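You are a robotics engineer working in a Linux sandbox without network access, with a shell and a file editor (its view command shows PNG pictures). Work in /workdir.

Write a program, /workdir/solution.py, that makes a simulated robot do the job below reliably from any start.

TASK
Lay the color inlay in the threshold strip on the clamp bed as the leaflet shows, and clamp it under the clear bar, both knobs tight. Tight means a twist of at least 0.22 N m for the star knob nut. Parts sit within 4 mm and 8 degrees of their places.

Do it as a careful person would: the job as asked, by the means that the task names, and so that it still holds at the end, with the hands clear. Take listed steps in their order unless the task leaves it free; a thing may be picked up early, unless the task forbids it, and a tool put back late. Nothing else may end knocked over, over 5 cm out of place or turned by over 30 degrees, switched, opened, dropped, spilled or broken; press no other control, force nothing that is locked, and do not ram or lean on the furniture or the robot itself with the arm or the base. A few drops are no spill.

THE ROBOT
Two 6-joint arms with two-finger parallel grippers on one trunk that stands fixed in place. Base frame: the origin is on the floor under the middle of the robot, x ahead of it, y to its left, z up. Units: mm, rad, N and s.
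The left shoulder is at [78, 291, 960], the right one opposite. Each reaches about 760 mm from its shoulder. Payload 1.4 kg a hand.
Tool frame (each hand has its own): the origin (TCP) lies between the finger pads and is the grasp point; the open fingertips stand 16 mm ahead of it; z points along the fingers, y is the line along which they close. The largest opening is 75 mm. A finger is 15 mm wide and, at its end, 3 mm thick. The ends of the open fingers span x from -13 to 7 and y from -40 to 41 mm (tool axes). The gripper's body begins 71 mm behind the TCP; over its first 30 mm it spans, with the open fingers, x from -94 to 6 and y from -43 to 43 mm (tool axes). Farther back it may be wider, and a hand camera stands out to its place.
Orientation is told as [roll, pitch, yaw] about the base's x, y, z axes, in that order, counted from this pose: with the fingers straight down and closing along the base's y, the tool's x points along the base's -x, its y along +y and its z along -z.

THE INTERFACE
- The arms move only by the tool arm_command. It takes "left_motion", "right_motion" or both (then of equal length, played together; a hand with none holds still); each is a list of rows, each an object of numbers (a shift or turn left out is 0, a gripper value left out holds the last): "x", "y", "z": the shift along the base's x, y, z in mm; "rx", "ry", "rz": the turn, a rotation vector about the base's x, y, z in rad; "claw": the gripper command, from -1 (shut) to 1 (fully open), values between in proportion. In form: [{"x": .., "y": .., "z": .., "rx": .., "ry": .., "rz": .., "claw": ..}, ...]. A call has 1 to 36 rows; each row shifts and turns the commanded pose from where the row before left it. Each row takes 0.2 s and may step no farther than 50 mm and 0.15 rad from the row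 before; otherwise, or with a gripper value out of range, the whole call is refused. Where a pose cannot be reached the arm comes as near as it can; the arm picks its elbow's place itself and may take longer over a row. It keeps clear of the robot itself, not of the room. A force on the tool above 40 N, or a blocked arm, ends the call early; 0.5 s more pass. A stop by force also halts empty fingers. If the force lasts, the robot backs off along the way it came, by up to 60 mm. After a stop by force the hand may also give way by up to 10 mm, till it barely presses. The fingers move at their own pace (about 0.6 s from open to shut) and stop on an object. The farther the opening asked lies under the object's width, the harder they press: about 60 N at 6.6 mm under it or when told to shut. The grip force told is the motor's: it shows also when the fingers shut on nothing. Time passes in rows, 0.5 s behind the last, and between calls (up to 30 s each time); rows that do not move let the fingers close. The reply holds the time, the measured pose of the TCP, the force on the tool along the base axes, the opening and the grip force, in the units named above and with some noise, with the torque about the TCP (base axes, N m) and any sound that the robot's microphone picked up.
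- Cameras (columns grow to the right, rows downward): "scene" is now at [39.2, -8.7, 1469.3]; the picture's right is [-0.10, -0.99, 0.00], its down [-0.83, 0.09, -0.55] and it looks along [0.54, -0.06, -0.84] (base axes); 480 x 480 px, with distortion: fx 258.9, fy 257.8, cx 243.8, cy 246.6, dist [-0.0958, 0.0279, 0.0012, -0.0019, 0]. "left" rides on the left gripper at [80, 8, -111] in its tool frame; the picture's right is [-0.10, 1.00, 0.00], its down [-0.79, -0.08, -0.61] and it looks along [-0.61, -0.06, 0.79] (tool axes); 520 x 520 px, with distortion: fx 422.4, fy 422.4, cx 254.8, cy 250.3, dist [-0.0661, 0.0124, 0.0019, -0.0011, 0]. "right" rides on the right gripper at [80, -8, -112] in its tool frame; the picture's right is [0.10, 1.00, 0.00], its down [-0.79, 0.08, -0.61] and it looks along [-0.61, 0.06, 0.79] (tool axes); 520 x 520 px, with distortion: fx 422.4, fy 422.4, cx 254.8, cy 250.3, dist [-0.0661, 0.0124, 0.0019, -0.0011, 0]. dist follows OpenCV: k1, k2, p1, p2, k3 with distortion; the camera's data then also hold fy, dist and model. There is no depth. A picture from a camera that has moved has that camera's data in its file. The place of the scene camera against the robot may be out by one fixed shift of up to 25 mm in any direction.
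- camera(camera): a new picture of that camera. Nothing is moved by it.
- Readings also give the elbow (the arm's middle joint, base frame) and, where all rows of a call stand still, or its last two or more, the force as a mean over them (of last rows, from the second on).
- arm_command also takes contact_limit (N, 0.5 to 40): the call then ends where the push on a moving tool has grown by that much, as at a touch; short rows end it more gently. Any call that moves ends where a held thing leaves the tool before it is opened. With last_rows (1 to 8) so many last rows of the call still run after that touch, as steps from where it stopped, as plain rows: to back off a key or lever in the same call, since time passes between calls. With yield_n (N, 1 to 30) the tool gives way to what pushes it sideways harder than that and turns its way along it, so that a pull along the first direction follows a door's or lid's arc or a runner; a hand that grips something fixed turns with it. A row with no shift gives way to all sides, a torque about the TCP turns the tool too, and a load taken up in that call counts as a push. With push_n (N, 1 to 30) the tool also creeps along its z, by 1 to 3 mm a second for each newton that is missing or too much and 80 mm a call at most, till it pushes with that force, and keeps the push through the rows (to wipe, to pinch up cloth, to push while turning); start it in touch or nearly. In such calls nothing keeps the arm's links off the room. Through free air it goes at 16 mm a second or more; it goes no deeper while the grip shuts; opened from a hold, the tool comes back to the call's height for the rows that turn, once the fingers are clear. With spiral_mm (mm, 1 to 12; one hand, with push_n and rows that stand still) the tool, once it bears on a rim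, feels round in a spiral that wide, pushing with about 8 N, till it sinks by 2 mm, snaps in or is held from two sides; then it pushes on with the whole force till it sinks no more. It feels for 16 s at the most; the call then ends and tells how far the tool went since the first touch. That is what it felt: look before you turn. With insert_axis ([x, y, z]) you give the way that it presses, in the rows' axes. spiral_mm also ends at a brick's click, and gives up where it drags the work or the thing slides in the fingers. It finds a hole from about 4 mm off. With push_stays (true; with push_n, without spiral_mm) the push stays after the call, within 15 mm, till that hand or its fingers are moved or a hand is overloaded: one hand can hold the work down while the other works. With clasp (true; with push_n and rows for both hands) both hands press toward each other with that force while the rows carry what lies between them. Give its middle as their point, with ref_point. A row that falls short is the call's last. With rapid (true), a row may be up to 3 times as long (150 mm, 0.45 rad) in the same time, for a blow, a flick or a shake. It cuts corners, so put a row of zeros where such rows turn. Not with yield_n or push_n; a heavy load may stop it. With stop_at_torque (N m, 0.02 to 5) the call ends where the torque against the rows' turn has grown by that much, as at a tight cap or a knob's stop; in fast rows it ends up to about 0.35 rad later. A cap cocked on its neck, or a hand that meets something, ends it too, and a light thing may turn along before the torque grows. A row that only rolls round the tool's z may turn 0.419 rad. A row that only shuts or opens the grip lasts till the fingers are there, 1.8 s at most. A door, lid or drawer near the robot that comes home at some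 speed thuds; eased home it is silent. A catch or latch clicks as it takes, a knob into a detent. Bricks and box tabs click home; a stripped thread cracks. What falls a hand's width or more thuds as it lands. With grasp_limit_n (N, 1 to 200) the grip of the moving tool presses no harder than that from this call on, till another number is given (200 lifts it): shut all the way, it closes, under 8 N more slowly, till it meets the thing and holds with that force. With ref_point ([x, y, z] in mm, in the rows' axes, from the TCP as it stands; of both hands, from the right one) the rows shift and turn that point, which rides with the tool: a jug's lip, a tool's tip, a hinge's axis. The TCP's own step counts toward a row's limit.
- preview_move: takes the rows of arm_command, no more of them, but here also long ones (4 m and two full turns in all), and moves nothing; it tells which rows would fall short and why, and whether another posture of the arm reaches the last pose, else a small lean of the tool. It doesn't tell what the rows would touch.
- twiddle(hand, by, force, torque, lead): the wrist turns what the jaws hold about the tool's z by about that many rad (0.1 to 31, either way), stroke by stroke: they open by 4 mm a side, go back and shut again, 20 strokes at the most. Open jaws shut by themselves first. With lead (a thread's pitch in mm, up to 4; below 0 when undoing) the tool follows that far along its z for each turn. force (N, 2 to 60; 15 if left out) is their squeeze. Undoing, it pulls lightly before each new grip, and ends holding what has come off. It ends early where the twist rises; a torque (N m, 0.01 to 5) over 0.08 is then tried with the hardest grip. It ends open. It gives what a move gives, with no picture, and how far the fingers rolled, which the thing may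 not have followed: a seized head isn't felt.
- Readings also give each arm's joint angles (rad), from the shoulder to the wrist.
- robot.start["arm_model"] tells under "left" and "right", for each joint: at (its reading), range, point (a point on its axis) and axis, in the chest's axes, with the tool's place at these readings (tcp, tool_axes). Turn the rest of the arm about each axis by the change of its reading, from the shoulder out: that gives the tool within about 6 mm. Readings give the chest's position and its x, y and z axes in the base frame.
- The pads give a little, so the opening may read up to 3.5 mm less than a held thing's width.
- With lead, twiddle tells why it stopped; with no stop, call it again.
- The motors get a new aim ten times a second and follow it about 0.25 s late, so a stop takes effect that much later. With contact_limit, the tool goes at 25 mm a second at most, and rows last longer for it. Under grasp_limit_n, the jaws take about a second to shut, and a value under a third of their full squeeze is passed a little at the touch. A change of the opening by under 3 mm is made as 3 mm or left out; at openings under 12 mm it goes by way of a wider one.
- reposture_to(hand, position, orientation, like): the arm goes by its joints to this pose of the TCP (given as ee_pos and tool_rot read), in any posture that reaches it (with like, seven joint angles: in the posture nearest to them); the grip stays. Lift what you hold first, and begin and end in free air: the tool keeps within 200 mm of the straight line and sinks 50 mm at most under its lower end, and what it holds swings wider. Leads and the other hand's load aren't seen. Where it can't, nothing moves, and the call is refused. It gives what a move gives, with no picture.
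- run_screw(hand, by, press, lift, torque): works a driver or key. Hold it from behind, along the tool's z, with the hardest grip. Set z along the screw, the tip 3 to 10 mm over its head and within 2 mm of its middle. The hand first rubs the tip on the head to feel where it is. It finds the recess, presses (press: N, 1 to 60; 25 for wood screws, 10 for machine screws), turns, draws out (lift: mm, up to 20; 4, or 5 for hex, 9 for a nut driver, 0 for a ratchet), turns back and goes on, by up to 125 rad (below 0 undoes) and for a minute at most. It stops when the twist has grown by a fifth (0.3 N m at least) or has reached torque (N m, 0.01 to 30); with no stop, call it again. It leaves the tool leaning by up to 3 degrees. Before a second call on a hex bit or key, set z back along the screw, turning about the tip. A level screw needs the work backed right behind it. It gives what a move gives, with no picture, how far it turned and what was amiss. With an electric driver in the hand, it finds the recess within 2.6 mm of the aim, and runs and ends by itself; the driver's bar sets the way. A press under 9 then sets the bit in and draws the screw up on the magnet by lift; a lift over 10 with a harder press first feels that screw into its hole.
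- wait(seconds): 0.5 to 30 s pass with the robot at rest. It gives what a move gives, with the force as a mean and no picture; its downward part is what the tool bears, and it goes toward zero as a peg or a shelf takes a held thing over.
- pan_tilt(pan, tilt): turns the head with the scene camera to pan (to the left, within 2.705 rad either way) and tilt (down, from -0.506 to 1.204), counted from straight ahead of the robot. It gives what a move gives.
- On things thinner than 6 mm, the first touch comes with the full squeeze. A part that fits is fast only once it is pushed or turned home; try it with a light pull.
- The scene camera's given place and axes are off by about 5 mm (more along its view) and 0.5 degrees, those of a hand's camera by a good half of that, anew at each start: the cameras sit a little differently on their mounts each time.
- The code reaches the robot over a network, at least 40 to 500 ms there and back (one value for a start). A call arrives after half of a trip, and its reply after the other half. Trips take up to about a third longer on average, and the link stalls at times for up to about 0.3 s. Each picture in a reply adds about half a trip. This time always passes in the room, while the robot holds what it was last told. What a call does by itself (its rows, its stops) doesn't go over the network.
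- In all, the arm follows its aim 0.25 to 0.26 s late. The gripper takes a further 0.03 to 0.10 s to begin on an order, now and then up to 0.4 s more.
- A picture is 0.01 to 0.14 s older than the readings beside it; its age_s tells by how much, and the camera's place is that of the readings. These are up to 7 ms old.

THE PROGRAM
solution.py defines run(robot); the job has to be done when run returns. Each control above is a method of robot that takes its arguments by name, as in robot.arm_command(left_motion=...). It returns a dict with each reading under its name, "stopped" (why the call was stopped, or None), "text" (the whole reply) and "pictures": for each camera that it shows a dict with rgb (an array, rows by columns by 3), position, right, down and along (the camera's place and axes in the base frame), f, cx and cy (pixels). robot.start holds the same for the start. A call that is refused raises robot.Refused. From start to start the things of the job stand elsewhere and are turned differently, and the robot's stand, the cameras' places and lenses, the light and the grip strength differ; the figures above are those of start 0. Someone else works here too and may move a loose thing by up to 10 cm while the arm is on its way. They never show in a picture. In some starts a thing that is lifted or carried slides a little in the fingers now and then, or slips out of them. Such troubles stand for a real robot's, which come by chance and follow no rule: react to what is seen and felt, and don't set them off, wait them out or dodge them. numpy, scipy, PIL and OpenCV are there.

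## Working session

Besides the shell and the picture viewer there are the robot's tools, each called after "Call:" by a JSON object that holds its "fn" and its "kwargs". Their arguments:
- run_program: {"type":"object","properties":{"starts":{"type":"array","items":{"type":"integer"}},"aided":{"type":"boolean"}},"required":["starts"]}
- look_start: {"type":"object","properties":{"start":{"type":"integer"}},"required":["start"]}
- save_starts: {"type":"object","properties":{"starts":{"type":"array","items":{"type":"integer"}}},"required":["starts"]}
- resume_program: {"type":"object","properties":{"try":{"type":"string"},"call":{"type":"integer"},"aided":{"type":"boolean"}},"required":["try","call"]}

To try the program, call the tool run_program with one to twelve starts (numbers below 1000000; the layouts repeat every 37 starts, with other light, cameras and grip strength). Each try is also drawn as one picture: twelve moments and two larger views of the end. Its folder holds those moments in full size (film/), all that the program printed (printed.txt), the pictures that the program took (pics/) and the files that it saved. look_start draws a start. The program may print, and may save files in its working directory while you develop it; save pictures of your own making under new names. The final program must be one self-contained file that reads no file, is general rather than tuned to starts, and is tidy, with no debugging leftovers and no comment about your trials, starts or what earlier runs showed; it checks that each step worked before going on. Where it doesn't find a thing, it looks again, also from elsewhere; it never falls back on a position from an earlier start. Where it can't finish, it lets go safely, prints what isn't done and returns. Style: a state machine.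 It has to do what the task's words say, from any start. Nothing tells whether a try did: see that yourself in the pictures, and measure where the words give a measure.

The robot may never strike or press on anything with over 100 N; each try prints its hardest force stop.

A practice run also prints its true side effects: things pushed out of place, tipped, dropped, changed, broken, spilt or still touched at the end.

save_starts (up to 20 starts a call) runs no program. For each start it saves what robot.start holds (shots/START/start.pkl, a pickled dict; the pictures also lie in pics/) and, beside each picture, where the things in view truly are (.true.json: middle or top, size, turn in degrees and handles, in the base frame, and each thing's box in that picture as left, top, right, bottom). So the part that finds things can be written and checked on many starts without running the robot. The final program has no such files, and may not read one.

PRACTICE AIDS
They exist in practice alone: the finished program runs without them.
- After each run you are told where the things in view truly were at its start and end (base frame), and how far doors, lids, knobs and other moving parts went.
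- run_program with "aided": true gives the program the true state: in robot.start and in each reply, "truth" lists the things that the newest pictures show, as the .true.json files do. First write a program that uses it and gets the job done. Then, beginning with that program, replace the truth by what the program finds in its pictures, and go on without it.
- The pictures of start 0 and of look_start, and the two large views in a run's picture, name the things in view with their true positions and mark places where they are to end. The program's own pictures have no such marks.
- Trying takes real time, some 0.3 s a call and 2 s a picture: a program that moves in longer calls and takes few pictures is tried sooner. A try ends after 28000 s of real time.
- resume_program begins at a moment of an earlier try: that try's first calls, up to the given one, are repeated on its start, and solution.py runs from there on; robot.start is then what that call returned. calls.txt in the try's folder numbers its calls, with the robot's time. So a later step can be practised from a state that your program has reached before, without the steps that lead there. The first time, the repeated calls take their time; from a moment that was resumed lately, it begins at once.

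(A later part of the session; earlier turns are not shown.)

```bash
cd /workdir; cat src/30_view.py src/40_things.py src/50_fit.py
```

```text
# ----------------------------------------------------------------- pictures


def hues(colour):
    """Red and blue against green, and the brightness of green, all as logarithms."""
    logs = np.log(colour + 4)
    return np.stack([logs[..., 0] - logs[..., 1], logs[..., 2] - logs[..., 1], logs[..., 1]], axis=-1)


class View:
    """One picture, with the pose of its camera and the pixels that the hand leaves free."""

    def __init__(self, picture, T=None):
        self.image = picture["rgb"].astype(np.float32)
        self.size = self.image.shape[1::-1]
        self.focal = np.array([picture["f"], picture.get("fy", picture["f"])], float)
        self.centre = np.array([picture["cx"], picture["cy"]], float)
        self.dist = np.array(picture.get("dist", np.zeros(5)), float)
        u, _, vt = np.linalg.svd(np.array([picture["right"], picture["down"], picture["along"]], float).T)
        self.told = pose(picture["position"], u @ vt)
        self.T = self.told if T is None else T
        self.free = np.ones(self.image.shape[:2], np.uint8)
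        self.wood = None

    def pixels(self, local):
        """Pixels of points in the camera's frame; those out of sight land far outside."""
        depth = np.maximum(local[..., 2], 1e-3)
        x, y = np.clip(local[..., 0] / depth, -1.6, 1.6), np.clip(local[..., 1] / depth, -1.6, 1.6)
        k1, k2, p1, p2, k3 = self.dist
        r2 = x * x + y * y
        k = 1 + r2 * (k1 + r2 * (k2 + r2 * k3))
        bent = [x * k + 2 * p1 * x * y + p2 * (r2 + 2 * x * x), y * k + p1 * (r2 + 2 * y * y) + 2 * p2 * x * y]
        return np.stack(bent, axis=-1) * self.focal + self.centre

    def project(self, points):
        return self.pixels(apply(inverse(self.T), points))

    def rays(self, pixels):
        """Sight lines in the camera's frame, scaled to a depth of one."""
        K = np.array([[self.focal[0], 0, self.centre[0]], [0, self.focal[1], self.centre[1]], [0, 0, 1]])
        flat = cv2.undistortPoints(np.array(pixels, float).reshape(-1, 1, 2), K, self.dist).reshape(-1, 2)
        return np.c_[flat, np.ones(len(flat))]

    def on_level(self, pixels, z):
        d = self.rays(pixels) @ self.T[:3, :3].T
        return self.T[:3, 3] + d * ((z - self.T[2, 3]) / np.minimum(d[:, 2], -1e-3))[:, None]

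    def is_free(self, pixels, border=4):
        u, v = np.moveaxis(np.rint(pixels).astype(int), -1, 0)
        inside = (u >= border) & (v >= border) & (u < self.size[0] - border) & (v < self.size[1] - border)
        return inside & (self.free[v * inside, u * inside] > 0)

    def sample(self, pixels, image=None):
        at = np.asarray(pixels, np.float32)
        image = self.image if image is None else image
        return cv2.remap(image, at[..., 0], at[..., 1], cv2.INTER_LINEAR, borderMode=cv2.BORDER_REPLICATE)


def edge_points(solid, eye, creases=False):
    """The outline of a solid as seen from eye: points, tangents, outward directions, crease flags."""
    sight = unit(solid.points - eye)
    a, b = -(solid.face_a * sight).sum(1), -(solid.face_b * sight).sum(1)
    crease = np.minimum(a, b) > 0.15
    keep = ((a > 0) != (b > 0)) | (crease & creases)
    out = unit(np.cross(solid.tangents, sight))
    out *= np.where((out * (solid.face_a + solid.face_b)).sum(1) < 0, -1, 1)[:, None]
    points = solid.points + solid.fillet * out
    return points[keep], solid.tangents[keep], out[keep], crease[keep]


def find_edges(view, T, points, tangents, out, reach, likeness=None, gap=2.5):
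    """Searches across each model edge point for the picture's edge.

    Returns the points that were in sight, the lines found (in the camera's frame, scaled so that
    line . point / depth is a distance in pixels) and the strength of each edge.
    """
    M = inverse(view.T) @ T
    at = view.pixels(apply(M, points))
    along = unit(view.pixels(apply(M, points + 0.2 * tangents)) - at)
    across = along[:, ::-1] * [1, -1]
    across *= np.where((across * (view.pixels(apply(M, points + 0.2 * out)) - at)).sum(1) < 0, -1, 1)[:, None]
    seen = view.is_free(at) & (apply(M, points)[:, 2] > 20)
    if not seen.any():
        return np.zeros((0, 3)), np.zeros((0, 3)), np.zeros(0)
    points, at, along, across = points[seen], at[seen], along[seen], across[seen]
    pad = int(2 * gap)
    steps = np.arange(-int(2 * reach) - pad, int(2 * reach) + pad + 1) / 2
    probes = at[:, None] + steps[:, None] * across[:, None]
    profile = sum(view.sample(probes + k * along[:, None]) for k in (-1.5, -0.5, 0.5, 1.5)) / 4
    n = len(steps)
    slope = np.linalg.norm(profile[:, pad + 2:n - pad + 2] - profile[:, pad - 2:n - pad - 2], axis=2)
    score = np.minimum(slope, 40 + 0.15 * slope) * view.is_free(probes[:, pad:-pad], 2)
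    if likeness is not None:
        score = score * likeness(profile[:, :-2 * pad], profile[:, 2 * pad:])
    score[:, 1:-1] *= (slope[:, 1:-1] >= slope[:, :-2]) & (slope[:, 1:-1] >= slope[:, 2:])
    steps = steps[pad:-pad]
    best = 1 + np.argmax((score * np.exp(-0.5 * (steps / reach) ** 2))[:, 1:-1], axis=1)
    rows = np.arange(len(best))
    before, peak, after = (slope[rows, best + k] for k in (-1, 0, 1))
    fine = np.clip(0.25 * (before - after) / np.minimum(before - 2 * peak + after, -1e-6), -0.25, 0.25)
    found = at + (steps[best] + fine)[:, None] * across
    lines = np.cross(view.rays(found), view.rays(found + along))
    lines *= view.focal[0] / np.linalg.norm(lines[:, :2], axis=1, keepdims=True)
    return points, lines, score[rows, best]


def edge_errors(M, points, lines):
    """Pixel distances of model points from their lines, and the derivatives by nudged(M, x)."""
    arm = points @ M[:3, :3].T
    local = arm + M[:3, 3]
    errors = (lines * local).sum(1) / local[:, 2]
    slope = (lines - errors[:, None] * UP) / local[:, 2:]
    return errors, np.c_[slope, np.cross(arm, slope)]




# ----------------------------------------------------------------- the things of the job
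# The bench frame has the base's axes, and its origin on the board under the middle of the bed.
# Each thing's own frame has its length along x and its origin in the middle of its underside.

BOARD_HEIGHT, TABLE = 752.0, -12.0
BED_TOP, STUD_TOP, STUD_PLACE, STUD_RADIUS = 20.0, 60.3, 152.3, 4.0
STRIP_SIZE, GROOVE_SIZE = (264.0, 56.0, 12.0), (241.4, 30.6, 3.0)
GROOVE_FLOOR = STRIP_SIZE[2] - GROOVE_SIZE[2]
BAR_SIZE = (336.0, 34.0, 12.0)
PIECE_WIDTH, PIECE_HEIGHT, JOINT = 29.6, 12.1, 0.2
KNOB_HEIGHT, HUB_HEIGHT, HUB_RADIUS, LOBE_RADIUS, PITCH = 23.0, 11.3, 9.7, 19.4, 1.25
ACROSS = pose(R=rot_z(-math.pi / 2))
HALF_TURN = pose(R=rot_z(math.pi))

BED = Solid(box(92.5, 340.8, 3.4, BED_TOP - 1.8), 4.0, fillet=1.8)
BOARD = Solid(np.add(box(310.0, 800.0, TABLE, 0.0), (-20, 0, 0)), 6.0)
PINS = [Solid(lathe([(4, BED_TOP), (4, BED_TOP + 4.5), (2, BED_TOP + 7.8)], centre), 1.5)
        for centre in [(0, 136.9), (0, -136.9), *itertools.product((-32.7, 32.7), (-95.2, 95.2))]]
STUDS = [Solid(lathe([(STUD_RADIUS, BED_TOP), (STUD_RADIUS, STUD_TOP - 1.5), (3, STUD_TOP)], (0, y)), 2.0)
         for y in (STUD_PLACE, -STUD_PLACE)]

# The leaflet's pattern, in the order of laying: for the left half of the groove, each piece's
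# middle and the ends of its far and near sides. The right half is the same, turned half round.
PATTERN = [
    ("black", -105, (-15, 15), (-15, 3)),
    ("pink", -84, (-6, 18), (-18, 6)),
    ("green", -60, (-6, 6), (-18, 18)),
    ("brown", -36, (-18, 18), (-6, 6)),
    ("blue", -12, (-6, 18), (-18, 6)),
]

# Hues of level faces against the board's wood, and what is added on a side, over wood or table.
HUES = {
    "wood": (0, 0, -0.1), "shaded wood": (0.04, -0.12, -0.9), "table": (-0.15, 0.23, -0.15),
    "orange": (0.55, -0.4, -0.5), "white": (-0.13, 0.22, 0.3), "black": (-0.11, 0.21, -0.8),
    "pink": (0.1, 0.19, 0.0), "green": (-0.27, -0.12, -0.12), "brown": (0.2, -0.02, -0.45),
    "blue": (-0.36, 0.46, -0.26),
}
SHADES = np.array([(0.15, -0.2, -0.85), (0.02, -0.03, -0.85)])
HUE_WEIGHTS = np.array([1.0, 1.0, 0.3])


Jaw = collections.namedtuple("Jaw", "axis centre half_height shifts skews fit_to_lay")


class Kind:
    """The shape and colour of a loose part, the ways in which it can lie and the ways to grip it."""

    def __init__(self, name, colour, solids, downs, period, jaws, force):
        self.name, self.colour, self.solids, self.period = name, colour, solids, period
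        self.jaws, self.force = jaws, force
        self.corners = np.vstack([solid.corners for solid in solids])
        self.height = self.corners[:, 2].max()
        self.radius = np.linalg.norm(self.corners[:, :2], axis=1).max()
        self.middle = self.height / 2 * UP
        self.rim = np.vstack([self.corners, *(solid.points for solid in solids)])
        self.surface = np.vstack([self.corners[::1 + len(self.corners) // 20], self.rim[len(self.corners)::3]])
        self.edged = solids
        turns = np.cross(downs, -UP) + (1e-9, 0, 0)
        self.rests = rot_exp(unit(turns) * np.arccos(unit(downs) @ -UP)[:, None])
        ups = self.rests[:, 2]
        self.crowns = self.middle + 0.9 * ups * (ups @ (self.corners - self.middle).T).max(axis=1, keepdims=True)

    def likeness(self, colours, wood):
        """From 0 to 1, how well the colours suit some face of this kind."""
        off, misfits = (hues(colours) - wood - HUES[self.colour]) * HUE_WEIGHTS, []
        for shade in SHADES * HUE_WEIGHTS:
            depth = np.clip(off @ shade / (shade @ shade), -0.2, 1.3)
            misfits.append(((off - depth[..., None] * shade) ** 2).sum(-1))
        return np.exp(-(np.minimum(*misfits) / 0.17 ** 2) ** 2)


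class Piece(Kind):
    def __init__(self, colour, middle, far, near):
        half, level = PIECE_WIDTH / 2, PIECE_HEIGHT / 2
        outline = np.array([(far[0], half), (far[1], half), (near[1], -half), (near[0], -half)], float)
        outline[:, 0] += JOINT * np.array([1, -1, -1, 1])
        sides = unit((np.roll(outline, -1, axis=0) - outline) @ [(0, 1, 0), (-1, 0, 0)])
        period = math.pi if far[0] == -near[1] else math.tau
        centre = np.r_[max(far[0], near[0]) + min(far[1], near[1]), 0, 2 * level] / 2
        jaws = [Jaw(sides[0], centre, level, (-2.5, 0, 2.5), (0, 12, -12, 22, -22), True),
                Jaw(unit(sides[1] - sides[3]), centre * (0.5, 1, 1), level, (0,), (0, 12, -12), False),
                Jaw(UP, centre, 12, (0,), (0, 15, -15, 30, -30), False)]
        solid = Solid(prism(outline, 0, PIECE_HEIGHT), 3.0)
        super().__init__(colour + " piece", colour, [solid], [-UP, UP, *sides], period, jaws, 14)
        outward = (GROOVE_SIZE[0] - 240) / 2 + 2 * JOINT * (middle + 120) / 24
        seat = pose((middle - outward, 0, GROOVE_FLOOR))
        self.seats = [seat, HALF_TURN @ seat]
        self.slant = (far[0] - near[0]) / (2 * half)


class Knob(Kind):
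    def __init__(self):
        turns = degrees(-20, 20, 8)
        lobe = (LOBE_RADIUS - 1.9 + 1.9 * np.cos(6 * turns))[:, None] * np.stack([np.cos(turns), np.sin(turns)], axis=1)
        pair = np.array(prism([*lobe, *-lobe], HUB_HEIGHT, KNOB_HEIGHT - 1.1))
        star = [Solid(pair @ rot_z(turn), 4.0, beyond=16.3) for turn in degrees(0, 120, 60)]
        hub = Solid(lathe([(HUB_RADIUS, 0), (HUB_RADIUS, KNOB_HEIGHT)], sides=12), 30.0)
        jaws = [Jaw(rot_z(turn)[:, 0], (HUB_HEIGHT + 2) * UP, 6, (0,), (0, 12, -12), True) for turn in degrees(30, 150, 60)]
        downs = [-UP, UP, (0, 1, 0), (0, 0.88, -0.47)]
        super().__init__("knob", "black", [*star, hub], downs, math.pi / 3, jaws, 20)
        self.edged = star


class Slab(Kind):
    def __init__(self, name, colour, size):
        shifts = np.arange(-size[0] / 2 + 12, size[0] / 2, (size[0] - 24) / 12)
        jaws = [Jaw(np.eye(3)[1], size[2] / 2 * UP, size[2] / 2, shifts, (0, 8, -8), True)]
        super().__init__(name, colour, [Solid(box(*size[:2], 0, size[2]), 3.0)], [-UP], math.pi, jaws, 45)
        self.size = size


class Strip(Slab):
    def __init__(self):
        super().__init__("strip", "white", STRIP_SIZE)
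        (length, width, height), (long, wide, _) = STRIP_SIZE, GROOVE_SIZE
        rims = [np.add(box(length, (width - wide) / 2, 0, height), (0, k * (width + wide) / 4, 0)) for k in (1, -1)]
        rims += [np.add(box((length - long) / 2, width, 0, height), (k * (length + long) / 4, 0, 0)) for k in (1, -1)]
        self.edged = [self.solids[0], Solid(box(long, wide, GROOVE_FLOOR, height), 3.1).hollowed()]
        self.solids = [Solid(corners, 1e3) for corners in (box(length, width, 0, GROOVE_FLOOR), *rims)]


def tint(hue):
    """The green that the clear bar adds to both the wood and the table."""
    return hue @ (-0.837, -0.546, 0.0)


class Thing:
    """A loose part, with its pose on the bench where that is known."""

    def __init__(self, kind):
        self.kind, self.T, self.last_place, self.laid = kind, None, None, False

    def forget(self):
        if self.T is not None:
            self.last_place = self.middle
        self.T, self.laid = None, False

    @property
    def middle(self):
        return apply(self.T, self.kind.middle)

    @property
    def perched(self):
        return self.T is not None and self.middle[2] > BED_TOP


PIECES = [Piece(*row) for row in PATTERN]
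KNOB, STRIP, BAR = Knob(), Strip(), Slab("bar", None, BAR_SIZE)

# One finger, with y counted outward from its pad.
FINGER_OUTER = np.array([[5.64, 3.22, 13.17], [5.84, 7.55, -11.96], [6.13, 24.87, -53.99]])
FINGER_INNER = np.array([[-7.49, -0.52, 12.38], [-51.3, 2.24, -35.8]])
FINGER_TIP = np.array([[4.22, 0.21, 16.97], [4.92, 2.03, 18.02]])
FINGER_LENGTH = 17.0


def both_fingers(points, opening):
    points = np.asarray(points, float) + (0, opening / 2, 0)
    return points, points * (1, -1, 1)


# ----------------------------------------------------------------- fitting shapes to pictures

Fit = collections.namedtuple("Fit", "T information share count")


def spread(*sigmas):
    return np.diag(np.array(sigmas, float) ** 2)


def narrowing(reach):
    return [*np.geomspace(reach, 2, 1 + int(math.log2(reach))), 2]


def fit_edges(views, T, outline, doubt, reaches, centre=None):
    """Moves a shape from pose T until its outline lies on the edges in the pictures.

    outline(view, eye, reach) yields (points, tangents, outward directions, likeness) in the shape's
    frame. doubt is the covariance of the pose about centre. The share of the fit is the part of
    the outline in sight that found its edge.
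    """
    centre, prior = T if centre is None else centre, np.linalg.inv(doubt)
    information, share, count = np.zeros((6, 6)), 0.0, 0
    for reach in reaches:
        matches, expected = [], 0
        for view in views:
            eye = apply(inverse(T), view.T[:3, 3])
            for points, tangents, out, likeness in outline(view, eye, reach):
                points, lines, strength = find_edges(view, T, points, tangents, out, reach, likeness)
                expected += len(points)
                matches.append((view.T, points[strength > 6], lines[strength > 6]))
        if sum(len(points) for _, points, _ in matches) < 6:
            return Fit(T, np.zeros((6, 6)), 0.0, 0)
        for _ in range(4):
            errors, slopes = [], []
            for camera, points, lines in matches:
                e, J = edge_errors(inverse(camera) @ T, points, lines)
                errors.append(e)
                slopes.append(J @ np.kron(np.eye(2), camera[:3, :3].T))
            e, J = np.concatenate(errors), np.vstack(slopes)
            w = 1 / (1 + (e / max(0.6, reach / 3)) ** 2) / max(1.8, reach / 3) ** 2
            information = J.T @ (J * w[:, None])
            T = nudged(T, -np.linalg.solve(information + prior, J.T @ (w * e) + prior @ offset(T, centre)))
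        count = int((abs(e) < 1.2).sum())
        share = count / expected
    return Fit(T, information, share, count)


DIRECTIONS = np.stack([np.cos(degrees(0, 345, 15)), np.sin(degrees(0, 345, 15))])


def extent(points):
    """How far a cloud of picture points reaches in each direction."""
    return (points @ DIRECTIONS).max(axis=-2)


class Blob:
    """A patch of one colour, by its extent on the camera's undistorted picture plane."""

    def __init__(self, view, mask):
        contour = max(cv2.findContours(mask, cv2.RETR_EXTERNAL, cv2.CHAIN_APPROX_NONE)[0], key=len)
        self.view, self.mask, self.area = view, mask, int(mask.sum())
        rim = contour[:, 0].astype(float)
        reach = view.rays(rim)[:, :2] @ DIRECTIONS * view.focal[0]
        self.extent = reach.max(axis=0) + 0.4
        self.whole = view.is_free(rim[reach.argmax(axis=0)] + 3 * DIRECTIONS.T, 1)
        self.middle = np.argwhere(mask).mean(axis=0)[::-1]

    def errors(self, corners, T):
        """By how many pixels the shape at T oversteps the patch; where that is cut off, only falling short counts."""
        local = apply(inverse(self.view.T) @ T, corners)
        over = extent(local[..., :2] / np.maximum(local[..., 2:], 10)) * self.view.focal[0] - self.extent
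        return np.where(self.whole, over, np.minimum(over, 0))

    def fit(self, corners, T, doubt):
        root = np.linalg.cholesky(doubt)

        def residuals(z):
            return np.r_[self.errors(corners, nudged(T, root @ z)) / 1.5, z]

        best = least_squares(residuals, np.zeros(6), loss="soft_l1", max_nfev=25)
        return nudged(T, root @ best.x), best.cost


def blobs(view, mask, smallest):
    mask = cv2.morphologyEx(mask.astype(np.uint8) & view.free, cv2.MORPH_OPEN, np.ones((3, 3), np.uint8))
    count, labels, stats, _ = cv2.connectedComponentsWithStats(mask, connectivity=4)
    found = [Blob(view, (labels == k).astype(np.uint8)) for k in range(1, count) if stats[k, 4] >= smallest]
    return sorted(found, key=lambda blob: -blob.area)


def finger_outline(opening):
    shares = np.linspace(0.15, 0.85, 12)
    edges = [(*FINGER_OUTER[:2], (0, 1, 0), shares), (*FINGER_OUTER[1:], (0, 1, 0), shares),
             (*FINGER_INNER, (0, -1, 0), shares), (*FINGER_TIP, (0, 0, 1), (0.4, 0.6))]
    points = np.vstack([between(a, b, s) for a, b, _, s in edges])
    tangents = np.vstack([np.tile(unit(b - a), (len(s), 1)) for a, b, _, s in edges])
    out = np.vstack([np.tile(o, (len(s), 1)) for _, _, o, s in edges])

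    def darker_inside(inside, outside):
        return np.clip((outside.sum(-1) - inside.sum(-1)) / 150, 0, 1) * (inside.max(-1) < 110)

    parts = [np.vstack(both_fingers(a, w)) for a, w in ((points, opening), (tangents, 0), (out, 0))]
    return lambda view, eye, reach: [(*parts, darker_inside)]


def find_mount(arm, picture):
    """Where the camera sits on the hand, from where it sees the open fingers."""
    view = View(picture, np.eye(4))
    doubt = spread(3, 3, 3, 0.002, 0.002, 0.002)
    fit = fit_edges([view], inverse(arm.told_mount), finger_outline(arm.opening), doubt, (22, 14, 8, 4, 3))
    return inverse(fit.T), fit.share


def hide_fingers(view, arm):
    covered = np.zeros_like(view.free)
    finger = np.vstack([FINGER_TIP, FINGER_OUTER, [(6, 32, -70), (-60, 2, -60)], FINGER_INNER[::-1]])
    for corners in both_fingers(finger, arm.opening):
        cv2.fillPoly(covered, [np.int32(view.pixels(apply(inverse(arm.mount), corners)))], 1)
    covered[372:] = 1
    view.free = 1 - cv2.dilate(covered, np.ones((9, 9), np.uint8))
```

```bash
cd /workdir; cat src/55_find.py
```

```text
# ----------------------------------------------------------------- finding loose parts

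BOARD_LOW, BOARD_HIGH = np.array([-175.0, -400.0]), np.array([135.0, 400.0])
ROOM_LOW, ROOM_HIGH = np.array([-225.0, -540.0]), np.array([245.0, 540.0])
BARE_WOOD = np.array([(x, y, 0) for x in range(-170, 131, 10) for y in range(-395, 396, 10) if abs(x) > 65 or abs(y) > 190])
TURNS = degrees(0, 337.5, 22.5)
MAP_CELL = 3.0


def off_board(points):
    """How far points lie outside the board's outline, below zero inside."""
    return np.maximum(BOARD_LOW - points[..., :2], points[..., :2] - BOARD_HIGH).max(axis=-1)


def nearest_edge(point):
    """The way out over the edge of the board that is nearest to the point."""
    k = np.argmax(np.r_[BOARD_LOW - point[:2], point[:2] - BOARD_HIGH])
    return np.eye(3)[k % 2] * (1 if k > 1 else -1)


def unrest(kind, T):
    """By how many mm a pose fails to be one of rest on the board, on the table or leaning from one to the other."""
    cloud = apply(T, kind.rim)
    outside, z = off_board(cloud), cloud[..., 2]
    to_board = np.where(z < 0, np.maximum(outside, z), np.hypot(np.maximum(outside, 0), z)).min(axis=-1)
    to_table = z.min(axis=-1) - TABLE
    level = (T[..., None, 2, :3] * kind.rests[:, 2]).sum(-1).max(axis=-1) > 0.9995
    overhang = np.maximum(off_board(T[..., :3, 3] + T[..., :3, :3] @ kind.middle), 0)
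    lying = np.minimum(np.hypot(to_board, overhang), np.hypot(to_table, np.minimum(to_board, 0)))
    return np.where(level, lying, np.hypot(to_board, to_table))


def lyings(kind, point, rests, yaws, tips):
    """Poses in which the kind might rest with its middle over the point."""
    outside = off_board(point)
    near = kind.radius + 12
    ways = [(0, 0.0)] * int(outside < near) + [(0, TABLE)] * int(outside > -near)
    ways += [(tip, TABLE) for tip in tips if abs(outside) < near]
    rest, yaw, way = grid(rests, yaws, range(len(ways)))
    tip, level = np.array(ways)[way].T
    R = rot_exp(np.outer(tip, np.cross(UP, nearest_edge(point)))) @ rot_z(yaw) @ kind.rests[rest]
    p = point - R @ kind.middle
    p[:, 2] = level - (R[:, 2] @ kind.corners.T).min(axis=1)
    return pose(p, R), rest


class Patch:
    """Part of a picture at about a pixel a mm, with a map of the edges that face each way."""

    HALF = 50

    def __init__(self, view, kind, pixel):
        self.view, self.kind, self.pixel = view, kind, pixel
        self.ray = unit(view.T[:3, :3] @ view.rays([pixel])[0])
        self.scale = view.focal[0] / np.linalg.norm(view.on_level([pixel], 6)[0] - view.T[:3, 3])
        steps = np.arange(-self.HALF, self.HALF + 1.0)
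        at = pixel + self.scale * np.stack(np.meshgrid(steps, steps), axis=-1)
        colours = view.sample(at, cv2.GaussianBlur(view.image, (0, 0), 0.6 * self.scale))
        self.free = view.is_free(at)
        self.like = kind.likeness(colours, view.wood).astype(np.float32)
        down, right = np.gradient(hues(colours) * (2, 2, 1), axis=(0, 1))
        self.maps = []
        for c, s in zip(np.cos(TURNS), np.sin(TURNS)):
            across, along = (np.linalg.norm(a * right + b * down, axis=-1) for a, b in ((c, s), (-s, c)))
            inside = np.roll(self.like, (round(2.6 * s), round(2.6 * c)), axis=(0, 1))
            edge = across - 0.7 * along
            edge = np.clip(1.35 * edge / np.maximum(cv2.dilate(edge, np.ones((3, 3))), 0.13), 0, 1)
            self.maps.append(np.where(self.free, edge * inside, 0.45))
        self.maps = np.array(self.maps, np.float32)

    def aimed(self, T, rest, shifts):
        """The poses slid level so that their crowns show at the shifts from the patch's centre."""
        crown = apply(T, self.kind.crowns[rest][:, None])[:, 0]
        return shifted(T, self.view.on_level(self.pixel + self.scale * shifts, crown[:, 2]) - crown)

    def scores(self, T, shifts):
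        """For each pose and shift: the worth of the outline that is found, and its share of the whole."""
        points, tangents, a, b, lengths = (np.vstack([getattr(solid, name) for solid in self.kind.edged])
                                           for name in ("points", "tangents", "face_a", "face_b", "lengths"))
        sight, up = -self.ray @ T[:, :3, :3], T[:, 2, :3]
        seen_a, seen_b = sight @ a.T > 0.1, sight @ b.T > 0.1
        at, ahead, out = ((self.view.project(apply(T, p)) - self.pixel) / self.scale
                          for p in (points, points + tangents, points + a + b))
        along = ahead - at
        weight = (seen_a | seen_b) * np.linalg.norm(along, axis=-1) * lengths[:, 0] / 4
        weight *= np.where(np.minimum(up @ a.T, up @ b.T) < -0.7, 0.4, 1)
        weight *= np.where(seen_a & seen_b, np.clip(abs(up @ (a - b).T), 0.3, 1) ** 2, 1)
        if self.kind is KNOB:
            hub_end = (self.view.project(T[:, None, :3, 3]) - self.pixel) / self.scale
            weight *= (np.linalg.norm(at - hub_end, axis=-1) > HUB_RADIUS + 5) | (sight[:, 2:] > 0)
        across = along[..., ::-1] * (1, -1)
        across *= np.sign((across * (out - at)).sum(-1, keepdims=True))
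        turn = np.rint(np.arctan2(across[..., 1], across[..., 0]) / TURNS[1]).astype(int) % len(TURNS)
        size, room = 2 * self.HALF + 1, self.HALF - abs(shifts).max()
        u, v = np.moveaxis(np.clip(np.rint(at), -room, room).astype(int) + self.HALF, -1, 0)
        cells = ((turn * size + v) * size + u)[..., None] + shifts @ (1, size)
        found = (weight[:, None].astype(np.float32) @ self.maps.ravel()[cells])[:, 0]
        whole = weight.sum(axis=1, keepdims=True)
        return found - 0.45 * whole, found / (whole + 1e-6)


def thing_outline(kind, T=None, covers=()):
    """The outline for fit_edges of a loose part, less what the covers hide of it near pose T."""

    def outline(view, eye, reach):
        def alike(inside, outside):
            return kind.likeness(inside, view.wood)

        def tinted(inside, outside):
            return logistic(60 * (tint(hues(inside) - hues(outside)) - 0.03))

        for solid in kind.edged:
            points, tangents, out, _ = edge_points(solid, eye, creases=kind not in (BAR, KNOB) and reach < 5)
            keep = unhidden(points, eye, [(s, np.eye(4)) for s in kind.solids if s is not solid], 0.0, 1.0)
            keep &= unhidden(points, eye, [(s, inverse(T) @ place) for s, place in covers], 1.5, 3.5)
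            yield points[keep], tangents[keep], out[keep], alike if kind.colour else tinted

    return outline


def best_fit(views, kind, starts, doubt, covers, reach):
    """Fits a thing from each of the starting poses, and keeps the fit that finds most of its outline."""
    fits = [fit_edges(views, T, thing_outline(kind, T, covers), doubt, narrowing(reach)) for T in starts]
    return max(fits, key=lambda fit: fit.count * fit.share)


def unhidden(points, eye, covers, margin, lift):
    """Which points eye can see past the covers, once they are lifted a little toward it."""
    keep = np.ones(len(points), bool)
    lifted = points + lift * unit(eye - points)
    for solid, T in covers:
        back = inverse(T)
        keep &= ~solid.hides(apply(back, eye), apply(back, lifted), margin)
    return keep


def resting_doubt(kind, T, reach=3.0):
    """How far off a resting pose may be: little in height and tilt unless it leans."""
    tips = np.full(2, 0.003)
    if (kind.rests[:, 2] @ T[2, :3]).max() < 0.9995:
        tips = 0.5 / kind.radius + 0.025 * abs(np.cross(UP, nearest_edge(T[:3, 3]))[:2])
    return spread(reach, reach, 0.3 + 10 * tips.max(), *tips, reach / kind.radius)


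def match(view, kind, pixel):
    """The best resting pose of a small part near a pixel: its worth, the share of its outline found, the pose."""
    patch, point = Patch(view, kind, pixel), view.on_level([pixel], 6)[0]
    shifts = np.stack(grid(*[np.arange(-14, 15)] * 2), axis=1)
    shifts = shifts[(shifts.sum(axis=1) % 2 == 0) & (np.linalg.norm(shifts, axis=1) < 14.5)]
    best = (-math.inf, 0.0, None)
    for rests, yaws in (([0], np.arange(0, kind.period, 0.1)), (range(1, len(kind.rests)), degrees(0, 352.5, 7.5))):
        T, rest = lyings(kind, point, rests, yaws, degrees(14, 46, 4))
        T = patch.aimed(T, rest, np.zeros((len(T), 2)))
        misses = unrest(kind, T)
        likely = misses < max(4.5, misses.min() + 1)
        T, rest = T[likely], rest[likely]
        worth = patch.scores(T, shifts)[0]
        T = patch.aimed(T, rest, shifts[worth.argmax(axis=1)])
        worth = worth.max(axis=1) - np.maximum(unrest(kind, T) - 0.5, 0)
        for _ in range(4):
            k = worth.argmax()
            worth[(T[:, :3, :3] * T[k, :3, :3]).sum(axis=(1, 2)) > 2.9] -= 1.0
            worth[k] = -math.inf
            fitted = fit_edges([view], T[k], thing_outline(kind), resting_doubt(kind, T[k]), (3, 2, 2)).T
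            value, share = (float(a[0, 0]) for a in patch.scores(fitted[None], np.zeros((1, 2), int)))
            value -= max(unrest(kind, fitted) - 0.5, 0) + 1.5 * (rest[k] > 0)
            if kind is KNOB and abs(fitted[2, 2]) > 0.7:
                end = view.project(apply(fitted, lathe([(6, KNOB_HEIGHT * (fitted[2, 2] > 0))])))
                value -= 6 * abs(kind.likeness(view.sample(end[None]), view.wood).mean() - (fitted[2, 2] > 0))
            best = max(best, (value, share, fitted), key=lambda found: found[0])
        if best[1] > 0.8 and off_board(point) < -10:
            break
    return best


def seeds(view):
    """Even patches of the parts' colours, of about a part's size: pairs of colour and middle pixel."""
    smooth = hues(cv2.GaussianBlur(view.image, (0, 0), 1.0)) - view.wood
    names = list(HUES)
    label = np.argmin([(((smooth - HUES[name]) * HUE_WEIGHTS) ** 2).sum(-1) for name in names], axis=0)
    even = np.linalg.norm(np.gradient(smooth[..., 2]), axis=0) < 0.06
    masks = [(piece.colour, (label == names.index(piece.colour)) & even) for piece in PIECES]
    dark = (label == names.index("black")).astype(np.uint8) & view.free
    hollows = np.zeros_like(dark)
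    for contour in cv2.findContours(cv2.morphologyEx(dark, cv2.MORPH_OPEN, np.ones((2, 2), np.uint8)),
                                    cv2.RETR_EXTERNAL, cv2.CHAIN_APPROX_SIMPLE)[0]:
        if len(contour) > 8 and np.ptp(contour, axis=0).max() < 150:
            cv2.fillConvexPoly(hollows, cv2.convexHull(contour), 1)
    found = []
    for colour, mask in masks + [("black", hollows > dark)]:
        mask = cv2.morphologyEx(mask.astype(np.uint8) & view.free, cv2.MORPH_OPEN, np.ones((4, 4), np.uint8))
        _, _, stats, middles = cv2.connectedComponentsWithStats(mask, connectivity=4)
        for (_, _, width, height, area), pixel in zip(stats[1:], middles[1:]):
            point = view.on_level([pixel], 6)[0]
            size = np.linalg.norm(point - view.T[:3, 3]) / view.focal[0]
            inside = np.all(point[:2] > ROOM_LOW) and np.all(point[:2] < ROOM_HIGH)
            if inside and size < 1.25 and area * size ** 2 > 70 and max(width, height) * size < 70:
                found.append((-area, colour, pixel))
    return [(colour, pixel) for _, colour, pixel in sorted(found, key=lambda seed: seed[0])]


def slab_map(views, kind):
    """A map of the bench from above: above zero where the long part's colour shows, below where it does not."""
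    xs, ys = (np.arange(low, high, MAP_CELL) for low, high in zip(ROOM_LOW, ROOM_HIGH))
    cells = np.stack(np.meshgrid(xs, ys, 6.0, indexing="ij"), axis=-1)[:, :, 0]
    votes, weights = 0, 1e-3
    for view in views:
        pixels = view.project(cells)
        hue = hues(view.sample(pixels, cv2.blur(view.image, (3, 3)))) - view.wood
        if kind is BAR:
            shows = (tint(hue) > 0.045) & (tint(hue) < 0.22)
        else:
            shows = (np.linalg.norm((hue - HUES["white"])[..., :2], axis=-1) < 0.15) & (hue[..., 2] > 0.06)
            shows &= cells[..., 0] < BOARD_HIGH[0] + 60
        weight = view.is_free(pixels) * (400 / np.linalg.norm(cells - view.T[:3, 3], axis=-1)) ** 4
        votes, weights = votes + weight * (2.0 * shows - 1), weights + weight
    return (votes / weights).astype(np.float32)


def match_slab(views, kind, covers):
    """The resting pose of a long part that shows whole in the pictures taken together, or None."""
    chart, best = slab_map(views, kind), (0.0, None, None)
    sizes = [np.rint(np.add(kind.size[1::-1], rim) / MAP_CELL / 2).astype(int) * 2 + 1 for rim in (-8, 2, 20)]
    for yaw in degrees(0, 177.5, 2.5):
        kernels = [np.zeros((129, 129), np.float32) for _ in sizes]
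        for kernel, size in zip(kernels, sizes):
            corners = cv2.boxPoints(((64, 64), tuple(map(float, size - 1)), -math.degrees(yaw)))
            cv2.fillConvexPoly(kernel, np.int32(16 * corners), 1.0, shift=4)
        ring = kernels[2] - kernels[1]
        score = cv2.filter2D(chart, -1, kernels[0] / kernels[0].sum() - ring / ring.sum(), borderType=cv2.BORDER_CONSTANT)
        if score.max() > best[0]:
            best = (score.max(), yaw, ROOM_LOW + MAP_CELL * np.array(np.unravel_index(score.argmax(), score.shape)))
    log("slab", kind.name, best[0], best[1], best[2])  #dbg
    if best[0] < 0.9:
        return None
    return refit_slab(views, kind, pose([*best[2], 0], rot_z(best[1])), covers, 12, 0.4)


def refit_slab(views, kind, T, covers, reach, least_share):
    """Fits a long part near T in each way that it may rest there; None if it does not show there."""
    best = (least_share, None)
    for way in range(3):
        fitted = T
        for reaches in (narrowing(reach), (3, 2, 2)):
            poses = lyings(kind, apply(fitted, kind.middle), [0], [heading(fitted)], degrees(3, 45, 0.5))[0]
            poses = poses[np.where(poses[:, 2, 2] < 0.9995, 2, poses[:, 2, 3] < -1) == way]
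            if len(poses) == 0 or unrest(kind, poses).min() > 7:
                break
            fitted = poses[unrest(kind, poses).argmin()]
            fit = fit_edges(views, fitted, thing_outline(kind, fitted, covers), resting_doubt(kind, fitted, 6), reaches)
            fitted = fit.T
        else:
            log("  way", way, fit.share, fit.count, float(unrest(kind, fitted)), fitted[:3, 3], np.degrees(tilt(fitted)))  #dbg
            if fit.count > 30:
                best = max(best, (fit.share - 0.03 * unrest(kind, fitted), fitted), key=lambda found: found[0])
    return best[1]
```

```bash
cd /workdir; cat src/60_bench.py
```

```text
# ----------------------------------------------------------------- the bench

PARKED = np.array([-0.85, 0.08, 1.65, 1.35, math.pi / 2, -0.5])
FIRST_LOOKS = [((0, -20, 10), 430, 0, 0.3), ((0, -100, 10), 260, -1.2, 0.2), ((0, -100, 10), 250, 1.6, 0.5),
               ((-130, -40, 0), 380, 0, 0), ((130, -70, 0), 380, 0, 0.3), ((-110, -330, 0), 380, 0, 0),
               ((60, -330, 0), 380, 0, 0.1)]
SIGHT_LINE = unit([0.0, -0.28, 1.0])
TABLE_TOP = Solid(box(3000, 3000, -100, TABLE), 1e3)
LEAFLET = Solid([(x, y, z) for x, z in ((238, TABLE), (290, 280), (500, 280), (500, TABLE)) for y in (-330, 330)], 1e3)
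TUB = Solid(np.add(box(240, 200, TABLE, 70), (175, 558, 0)), 1e3)
STUD_ROOM = [Solid(np.add(box(12, 12, 0, STUD_TOP), (0, y, 0)), 1e3) for y in (STUD_PLACE, -STUD_PLACE)]
FIXED = [(solid, np.eye(4)) for solid in (TABLE_TOP, LEAFLET, TUB, BOARD, BED, *STUD_ROOM)]


def finger_points(opening):
    points = []
    for z in (FINGER_LENGTH, 12, 6, 0, -7, -15, -25, -36, -54):
        far = np.interp(z, (-54, -36, 12.4, FINGER_LENGTH), (-68, -51, -7.5, -6.5))
        thick = np.interp(z, (-54, -12, 13, FINGER_LENGTH), (25, 7.6, 3.3, 2.6))
        points += [(x, y, z) for x in np.linspace(far, 6, int((6 - far) / 9) + 2) for y in (0, thick)]
    return np.vstack(both_fingers(points, opening))


def hand_points(arm, opening):
    """Points on the hand's surface, in the tool frame."""
    body = np.stack(grid(np.linspace(-94, 6, 10), np.linspace(-43, 43, 9), [-71]), axis=1)
    wrist = np.stack(grid([-96, -44, 8], [-48, 0, 48], [-101, -150, -200]), axis=1)
    camera = apply(arm.mount, np.stack(grid([-22, 0, 22], [-22, 0, 22], [4, -40]), axis=1))
    return np.vstack([finger_points(opening), body, wrist, camera])


def clearance(poses, points, obstacles):
    """For each pose of a cloud of points, its least distance from the obstacles."""
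    cloud = apply(poses.reshape(-1, 4, 4), points)
    low, high = cloud.min(axis=(0, 1)) - 60, cloud.max(axis=(0, 1)) + 60
    least = np.full(len(cloud), 60.0)
    for solid, T in obstacles:
        corners = apply(T, solid.corners)
        if np.all(corners.max(axis=0) > low) and np.all(corners.min(axis=0) < high):
            planes = solid.planes @ inverse(T)
            gaps = (cloud @ planes[:, :3].T + planes[:, 3]).max(axis=2) - solid.fillet
            least = np.minimum(least, gaps.min(axis=1))
    return least.reshape(poses.shape[:-2])


def redness(colour):
    return np.log((colour[..., 0] + 4) / (colour[..., 1] + 4))


def warmth(colour):
    return np.log((colour[..., 0] + 4) / (colour[..., 2] + 4))


class Bench:
    """The board with its bed and loose things, as far as they are known, and the arms over it."""

    def __init__(self, robot):
        self.robot = robot
        self.arms = [Arm(robot, "left"), Arm(robot, "right")]
        self.things = [Thing(kind) for kind in (STRIP, *PIECES, *PIECES, BAR, KNOB, KNOB)]
        self.bed_redness, self.wood = {}, {}

    def all_of(self, kind):
        return [thing for thing in self.things if thing.kind is kind]

    def bodies(self, without=()):
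        return [(solid, thing.T) for thing in self.things for solid in thing.kind.solids
                if thing.T is not None and thing not in without]

    def obstacles(self, without=()):
        return FIXED + self.bodies(without)

    def fixture_outline(self, camera):
        least_red = self.bed_redness[camera]

        def bed(inside, outside):
            red = redness(inside)
            return logistic(15 * (red - least_red)) * logistic(20 * (red - redness(outside) - 0.12))

        def board(inside, outside):
            return logistic(25 * (warmth(inside) - warmth(outside) - 0.12)) * logistic(15 * (least_red - redness(inside)))

        def outline(view, eye, reach):
            parts = [(BED, bed, 1.5), (BOARD, board, 3.0)]
            if reach < 5 and np.linalg.norm(eye) < 450:
                parts += [(solid, None, 1.5) for solid in PINS + STUDS]
            covers = self.covers()
            for solid, likeness, margin in parts:
                points, tangents, out, _ = edge_points(solid, eye)
                keep = view.is_free(view.project(points))
                others = [cover for cover in covers if cover[0] is not solid and (likeness or cover[0] is not BED)]
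                keep[keep] = unhidden(points[keep], eye, others, margin, margin + 2)
                yield points[keep], tangents[keep], out[keep], likeness

        return outline

    def search_bed(self, view, camera, T, doubt):
        """Finds the bed from afar as the red patch of the right shape."""
        red = redness(cv2.blur(view.image, (3, 3))) * (view.image[..., 0] > 60)
        found = []
        for least_red in (0.22, 0.28, 0.34, 0.40, 0.46, 0.52):
            for blob in blobs(view, red > least_red, 600)[:3]:
                start = T
                if camera == "scene":
                    start = pose(view.on_level([blob.middle], BOARD_HEIGHT)[0], T[:3, :3])
                rough, cost = blob.fit(BED.corners * 1.01, start, doubt)
                if cost < 60:
                    self.bed_redness[camera] = float(np.median(red[blob.mask > 0])) - 0.13
                    fit = fit_edges([view], rough, self.fixture_outline(camera), doubt, (6, 4, 2, 2), start)
                    found.append((fit.count, self.bed_redness[camera], fit))
        if not found or max(f[0] for f in found) < 80:
            return None
        _, self.bed_redness[camera], fit = max(found, key=lambda f: f[0])
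        return fit

    def find_bed(self):
        """Places the robot against the bench with the head's camera."""
        for head in (None, (0.0, 0.95), (0.35, 0.9), (-0.35, 0.9), (0.0, 0.7)):
            if head:
                self.robot.pan_tilt(pan=head[0], tilt=head[1])
            view = View(self.robot.camera(camera="scene")["pictures"]["scene"])
            record(view, "scene")  #dbg
            fit = self.search_bed(view, "scene", np.eye(4), spread(40, 40, 15, 0.012, 0.012, 0.15))
            if fit and fit.share > 0.65:
                log("bed", fit.T[:3, 3], np.degrees(heading(fit.T)), fit.share, fit.count, self.bed_redness)  #dbg
                place = pose([*fit.T[:2, 3], (fit.T[2, 3] + BOARD_HEIGHT) / 2], rot_z(heading(fit.T)))
                for arm in self.arms:
                    arm.model = Calibration(arm.side, inverse(place))
                return
        raise Setback("the clamp bed is not in sight")

    def survey(self):
        """Teaches each arm where it truly is, and finds the loose things."""
        for arm in self.arms:
            mount, share = find_mount(arm, self.robot.start["pictures"][arm.name])
            if share > 0.4:
                arm.mount = mount
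            start = arm.q
            arm.sweep(lambda shares: between(start, PARKED, shares))
        self.find_bed()
        views = []
        for arm in self.arms:
            for (x, y, z), away, yaw, slant in FIRST_LOOKS:
                view = self.look_at(arm, (x, y * arm.side, z), away, yaw * arm.side, slant)
                if view is not None:
                    self.notice(view)
                    views.append(view)
        for kind in (STRIP, BAR):
            self.all_of(kind)[0].T = match_slab([view for view in views if view.wood is not None], kind, self.covers())
        self.search(self.things, None, views, rounds=1)

    def look(self, arm):
        """A picture from the hand, its place pinned down by the bed and board where they show."""
        view = View(self.robot.camera(camera=arm.name)["pictures"][arm.name])
        arm.model.last_miss = np.eye(4)
        hide_fingers(view, arm)
        view.T = arm.tool @ arm.mount
        self.carry(arm)
        to_origin = np.eye(6)
        to_origin[:3, 3:] = np.cross(np.eye(3), arm.tool[:3, 3])
        doubt = 2 * to_origin @ arm.model.doubt(arm.q) @ to_origin.T
        if arm.name in self.bed_redness:
            fit = self.follow_bed(view, arm.name, doubt)
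        else:
            fit = self.search_bed(view, arm.name, np.eye(4), doubt)
        view.pinned = fit is not None and fit.count >= 25 and fit.share > 0.55
        before = arm.tool  #dbg
        if view.pinned:
            view.T = inverse(fit.T) @ view.T
            arm.model.learn(arm.q, view.T @ inverse(arm.mount), to_origin.T @ fit.information @ to_origin)
            self.carry(arm)
        self.weigh_light(view, arm.name)
        log("look", len(VIEWS), arm.name, fit and (round(fit.share, 2), fit.count), "at", arm.tool[:3, 3], "moved", show(offset(arm.tool, before)))  #dbg
        record(view, arm.name, arm)  #dbg
        return view

    def covers(self, without=()):
        return [(solid, np.eye(4)) for solid in (BED, *STUDS)] + self.bodies(without)

    def in_sight(self, view, points, without=()):
        seen = view.is_free(view.project(points))
        seen[seen] = unhidden(points[seen], view.T[:3, 3], self.covers(without), 2.0, 0.0)
        return seen

    def weigh_light(self, view, camera):
        """Takes the board's wood as the picture's measure of colour, or else that of the last picture."""
        pixels = view.project(BARE_WOOD[self.in_sight(view, BARE_WOOD)])
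        if len(pixels) > 25:
            self.wood[camera] = np.median(hues(view.sample(pixels[None])[0]), axis=0)
        view.wood = self.wood.get(camera)

    def follow_bed(self, view, camera, doubt):
        """Finds the bed and the board near where the arm's model puts them."""
        point = view.on_level([(view.size[0] / 2, 150)], 0)[0]
        J = np.c_[np.eye(3), -np.cross(np.eye(3), point)]
        pixels = math.sqrt(np.trace(J @ doubt @ J.T)) * view.focal[0] / np.linalg.norm(point - view.T[:3, 3])
        fits = []
        for widen in (1, 2.5):
            reaches = narrowing(min(50, widen * max(10, 2 * pixels)))
            fits.append(fit_edges([view], np.eye(4), self.fixture_outline(camera), doubt * widen ** 2, reaches))
            if fits[0].share > 0.85:
                break
        return fits[-1] if fits[-1].share > fits[0].share + 0.04 else fits[0]

    @staticmethod
    def carry(arm):
        if arm.held:
            arm.held.T = arm.tool @ arm.in_hand

    def moving_points(self, arm, opening=None):
        points = hand_points(arm, arm.opening if opening is None else opening)
        if arm.held:
            points = np.vstack([points, apply(arm.in_hand, arm.held.kind.surface)])
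        return points

    @staticmethod
    def hull(arm, margin):
        """An obstacle round the arm, from its hand to its shoulder."""
        points = [*apply(arm.tool, hand_points(arm, arm.opening)), apply(arm.model.base, shoulder(arm.side))]
        return Solid(points, 1e3, fillet=margin), np.eye(4)

    def travel(self, arm, T, opening=None, step=42.0):
        """Goes to T through free air, by the joints, lifting the shoulder as far as things require."""
        start, (end, reachable) = arm.aim, arm.model.joints(T)
        if not reachable:
            raise Setback(f"the {arm.name} arm does not reach there")
        points, obstacles = self.moving_points(arm), self.obstacles([arm.held]) + [self.hull(self.other(arm), 10)]

        def joints(shares, lift):
            q = between(start, end + arm.lag.sag * bool(arm.held), logistic(9 * (shares - 0.5)) * 1.0225 - 0.01125 if lift else shares)
            q[:, 1] -= lift * np.sin(math.pi * shares) ** 0.7
            return q

        shares, ways = np.linspace(0, 1, 25), []
        for lift in (0, 0.06, 0.12, 0.2, 0.3, 0.45):
            room = clearance(arm.model.tool(joints(shares, lift)), points, obstacles)
            wanted = np.minimum(22, np.minimum(room[0] + 90 * shares, room[-1] + 90 * (1 - shares)) - 4)
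            ways.append((min(0, (room - wanted).min()), -lift))
            if ways[-1][0] == 0:
                break
        lift = -max(ways)[1]
        arm.sweep(lambda shares: joints(np.clip(shares, 0, 1), lift), step, opening)
        self.carry(arm)

    def park(self, arm):
        if abs(arm.q - PARKED).max() > 0.1:
            self.travel(arm, arm.model.tool(PARKED))

    def use(self, arm):
        """Clears the bench of the other arm."""
        self.park(self.other(arm))

    def other(self, arm):
        return self.arms[arm is self.arms[0]]

    def vantage(self, arm, point, away, yaw=None, slant=0.0, busy=None):
        """A pose from which the hand's camera has the point in sight, clear of a busy hand; or None."""
        yaws, leans, ranges = grid(degrees(-180, 170, 10), degrees(-45, 30, 7.5), away * np.array([1, 1.2, 1.45]))
        R = attitude(yaws, leans)
        sight = R @ arm.mount[:3, :3] @ SIGHT_LINE
        eyes = point - ranges[:, None] * sight
        poses = pose(eyes - R @ arm.mount[:3, 3], R)
        q, usable = arm.model.joints(poses)
        cost = 2 * abs(np.arccos(-sight[:, 2]) - slant) + 3 * (ranges / away - 1)
        cost += 0.25 * np.linalg.norm(q - arm.q, axis=1) if yaw is None else abs(wrap(yaws - yaw))
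        points, obstacles = self.moving_points(arm), self.obstacles([arm.held])
        if busy:
            hand = apply(busy.tool, hand_points(busy, busy.opening)[len(finger_points(0)):])
            usable &= ~Solid(hand, 1e3).hides(point, eyes, 15)
            cost += 1.5 * abs(sight @ np.cross(UP, busy.tool[:3, 1]))
            obstacles.append(self.hull(busy, 45))
        for some in np.array_split(np.argsort(cost + 1e3 * ~usable)[:usable.sum()], 1 + usable.sum() // 40):
            if len(some) and len(clear := some[clearance(poses[some], points, obstacles) > 25]):
                return poses[clear[0]]
        return None

    def look_at(self, arm, point, away, yaw=None, slant=0.0):
        T = self.vantage(arm, np.array(point, float), away, yaw, slant)
        if T is None:
            return None
        self.use(arm)
        self.travel(arm, T)
        return self.look(arm)

    def notice(self, view, wanted=None):
        """Brings the small loose parts up to date with a picture; the wanted one is measured anew."""
        if view.wood is None:
            return
        spots = [(colour, pixel, view.on_level([pixel], 6)[0]) for colour, pixel in seeds(view)]
        loose = [thing for thing in self.things if thing.kind.radius < 50 and not thing.laid and not thing.perched
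                 and thing not in (arm.held for arm in self.arms)]
        for thing in loose:
            if thing.T is None:
                continue
            colour, sight = thing.kind.colour, view.T[:3, 3] - thing.middle
            seeded = any(np.linalg.norm(point - thing.middle) < 30 for other, _, point in spots if other == colour)
            plain = sight[2] > 0.6 * np.linalg.norm(sight) and self.shows_whole(view, thing.kind, thing.T, [thing])
            if thing is wanted or plain and not seeded:
                spots.append((colour, view.project(thing.middle + 5 * UP), thing.middle))
                thing.forget()
        for colour, pixel, point in spots:
            missing = [thing for thing in loose if thing.T is None and thing.kind.colour == colour]
            if not missing or not self.in_sight(view, point[None])[0]:
                continue
            kinds = [kind for kind in (KNOB, *PIECES) if kind.colour == colour]
            worth, share, T, kind = max(((*match(view, kind, pixel), kind) for kind in kinds), key=lambda m: m[0])
            missing = [thing for thing in missing if thing.kind is kind]
            if missing and worth > 5 and share > 0.62 and self.shows_whole(view, kind, T):
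                thing = min(missing, key=lambda t: 150 if t.last_place is None else np.linalg.norm(t.last_place - point))
                thing.T = T
                log("  found", kind.name, worth, share, thing.middle, np.degrees(heading(T)), np.degrees(tilt(T)))  #dbg

    def shows_whole(self, view, kind, T, without=()):
        near = np.linalg.norm(T[:3, 3] - view.T[:3, 3]) < 500
        return near and self.in_sight(view, apply(T, kind.surface), without).mean() > 0.9

    def search(self, things, near=None, views=(), rounds=3):
        """Looks over the bench, outward from near and from ever other sides, till the things are found."""
        views = list(views)
        xs, ys = grid(np.arange(-200, 221, 30), np.arange(-480, 481, 30))
        cells = np.c_[xs, ys, 0 * xs + 3.0]
        cells = cells[clearance(pose(cells), np.zeros((1, 3)), [(BED, np.eye(4)), (TUB, np.eye(4))]) > 12]
        surround = np.array([(0, 0, 0), (22, 0, 0), (-22, 0, 0), (0, 22, 0), (0, -22, 0)])
        order = np.hypot(*((cells - (near if near is not None else (-20, 0, 0)))[:, :2] * (1, 0.6)).T)
        for away, slant, turn in ((400, 0.15, 0.0), (300, 0.45, 0.9), (260, 0.2, -0.9))[:rounds]:
            unseen, counted = np.ones(len(cells), bool), len(views) if turn else 0
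            while True:
                for view in views[counted:]:
                    free = view.is_free(view.project(cells[:, None] + surround)).all(axis=1)
                    unseen &= ~(free & (np.linalg.norm(cells - view.T[:3, 3], axis=1) < 1.2 * away))
                if len(views) > counted:
                    for thing in things:
                        if thing.T is None and thing.kind.radius > 50:
                            thing.T = match_slab([v for v in views[-8:] if v.wood is not None], thing.kind, self.covers())
                counted = len(views)
                if all(thing.T is not None for thing in things):
                    return
                if not unseen.any():
                    break
                first = np.argmin(order + 1e4 * ~unseen)
                group = unseen & (np.linalg.norm(cells - cells[first], axis=1) < 0.3 * away)
                unseen[first] = False
                point = cells[group].mean(axis=0)
                arm = self.nearest_arm(point)
                view = self.look_at(arm, point, away, turn * arm.side, slant)
                if view is not None:
                    self.notice(view)
                    views.append(view)

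    def nearest_arm(self, point):
        return min(self.arms, key=lambda arm: np.linalg.norm(apply(arm.model.base, shoulder(arm.side)) - point))
```

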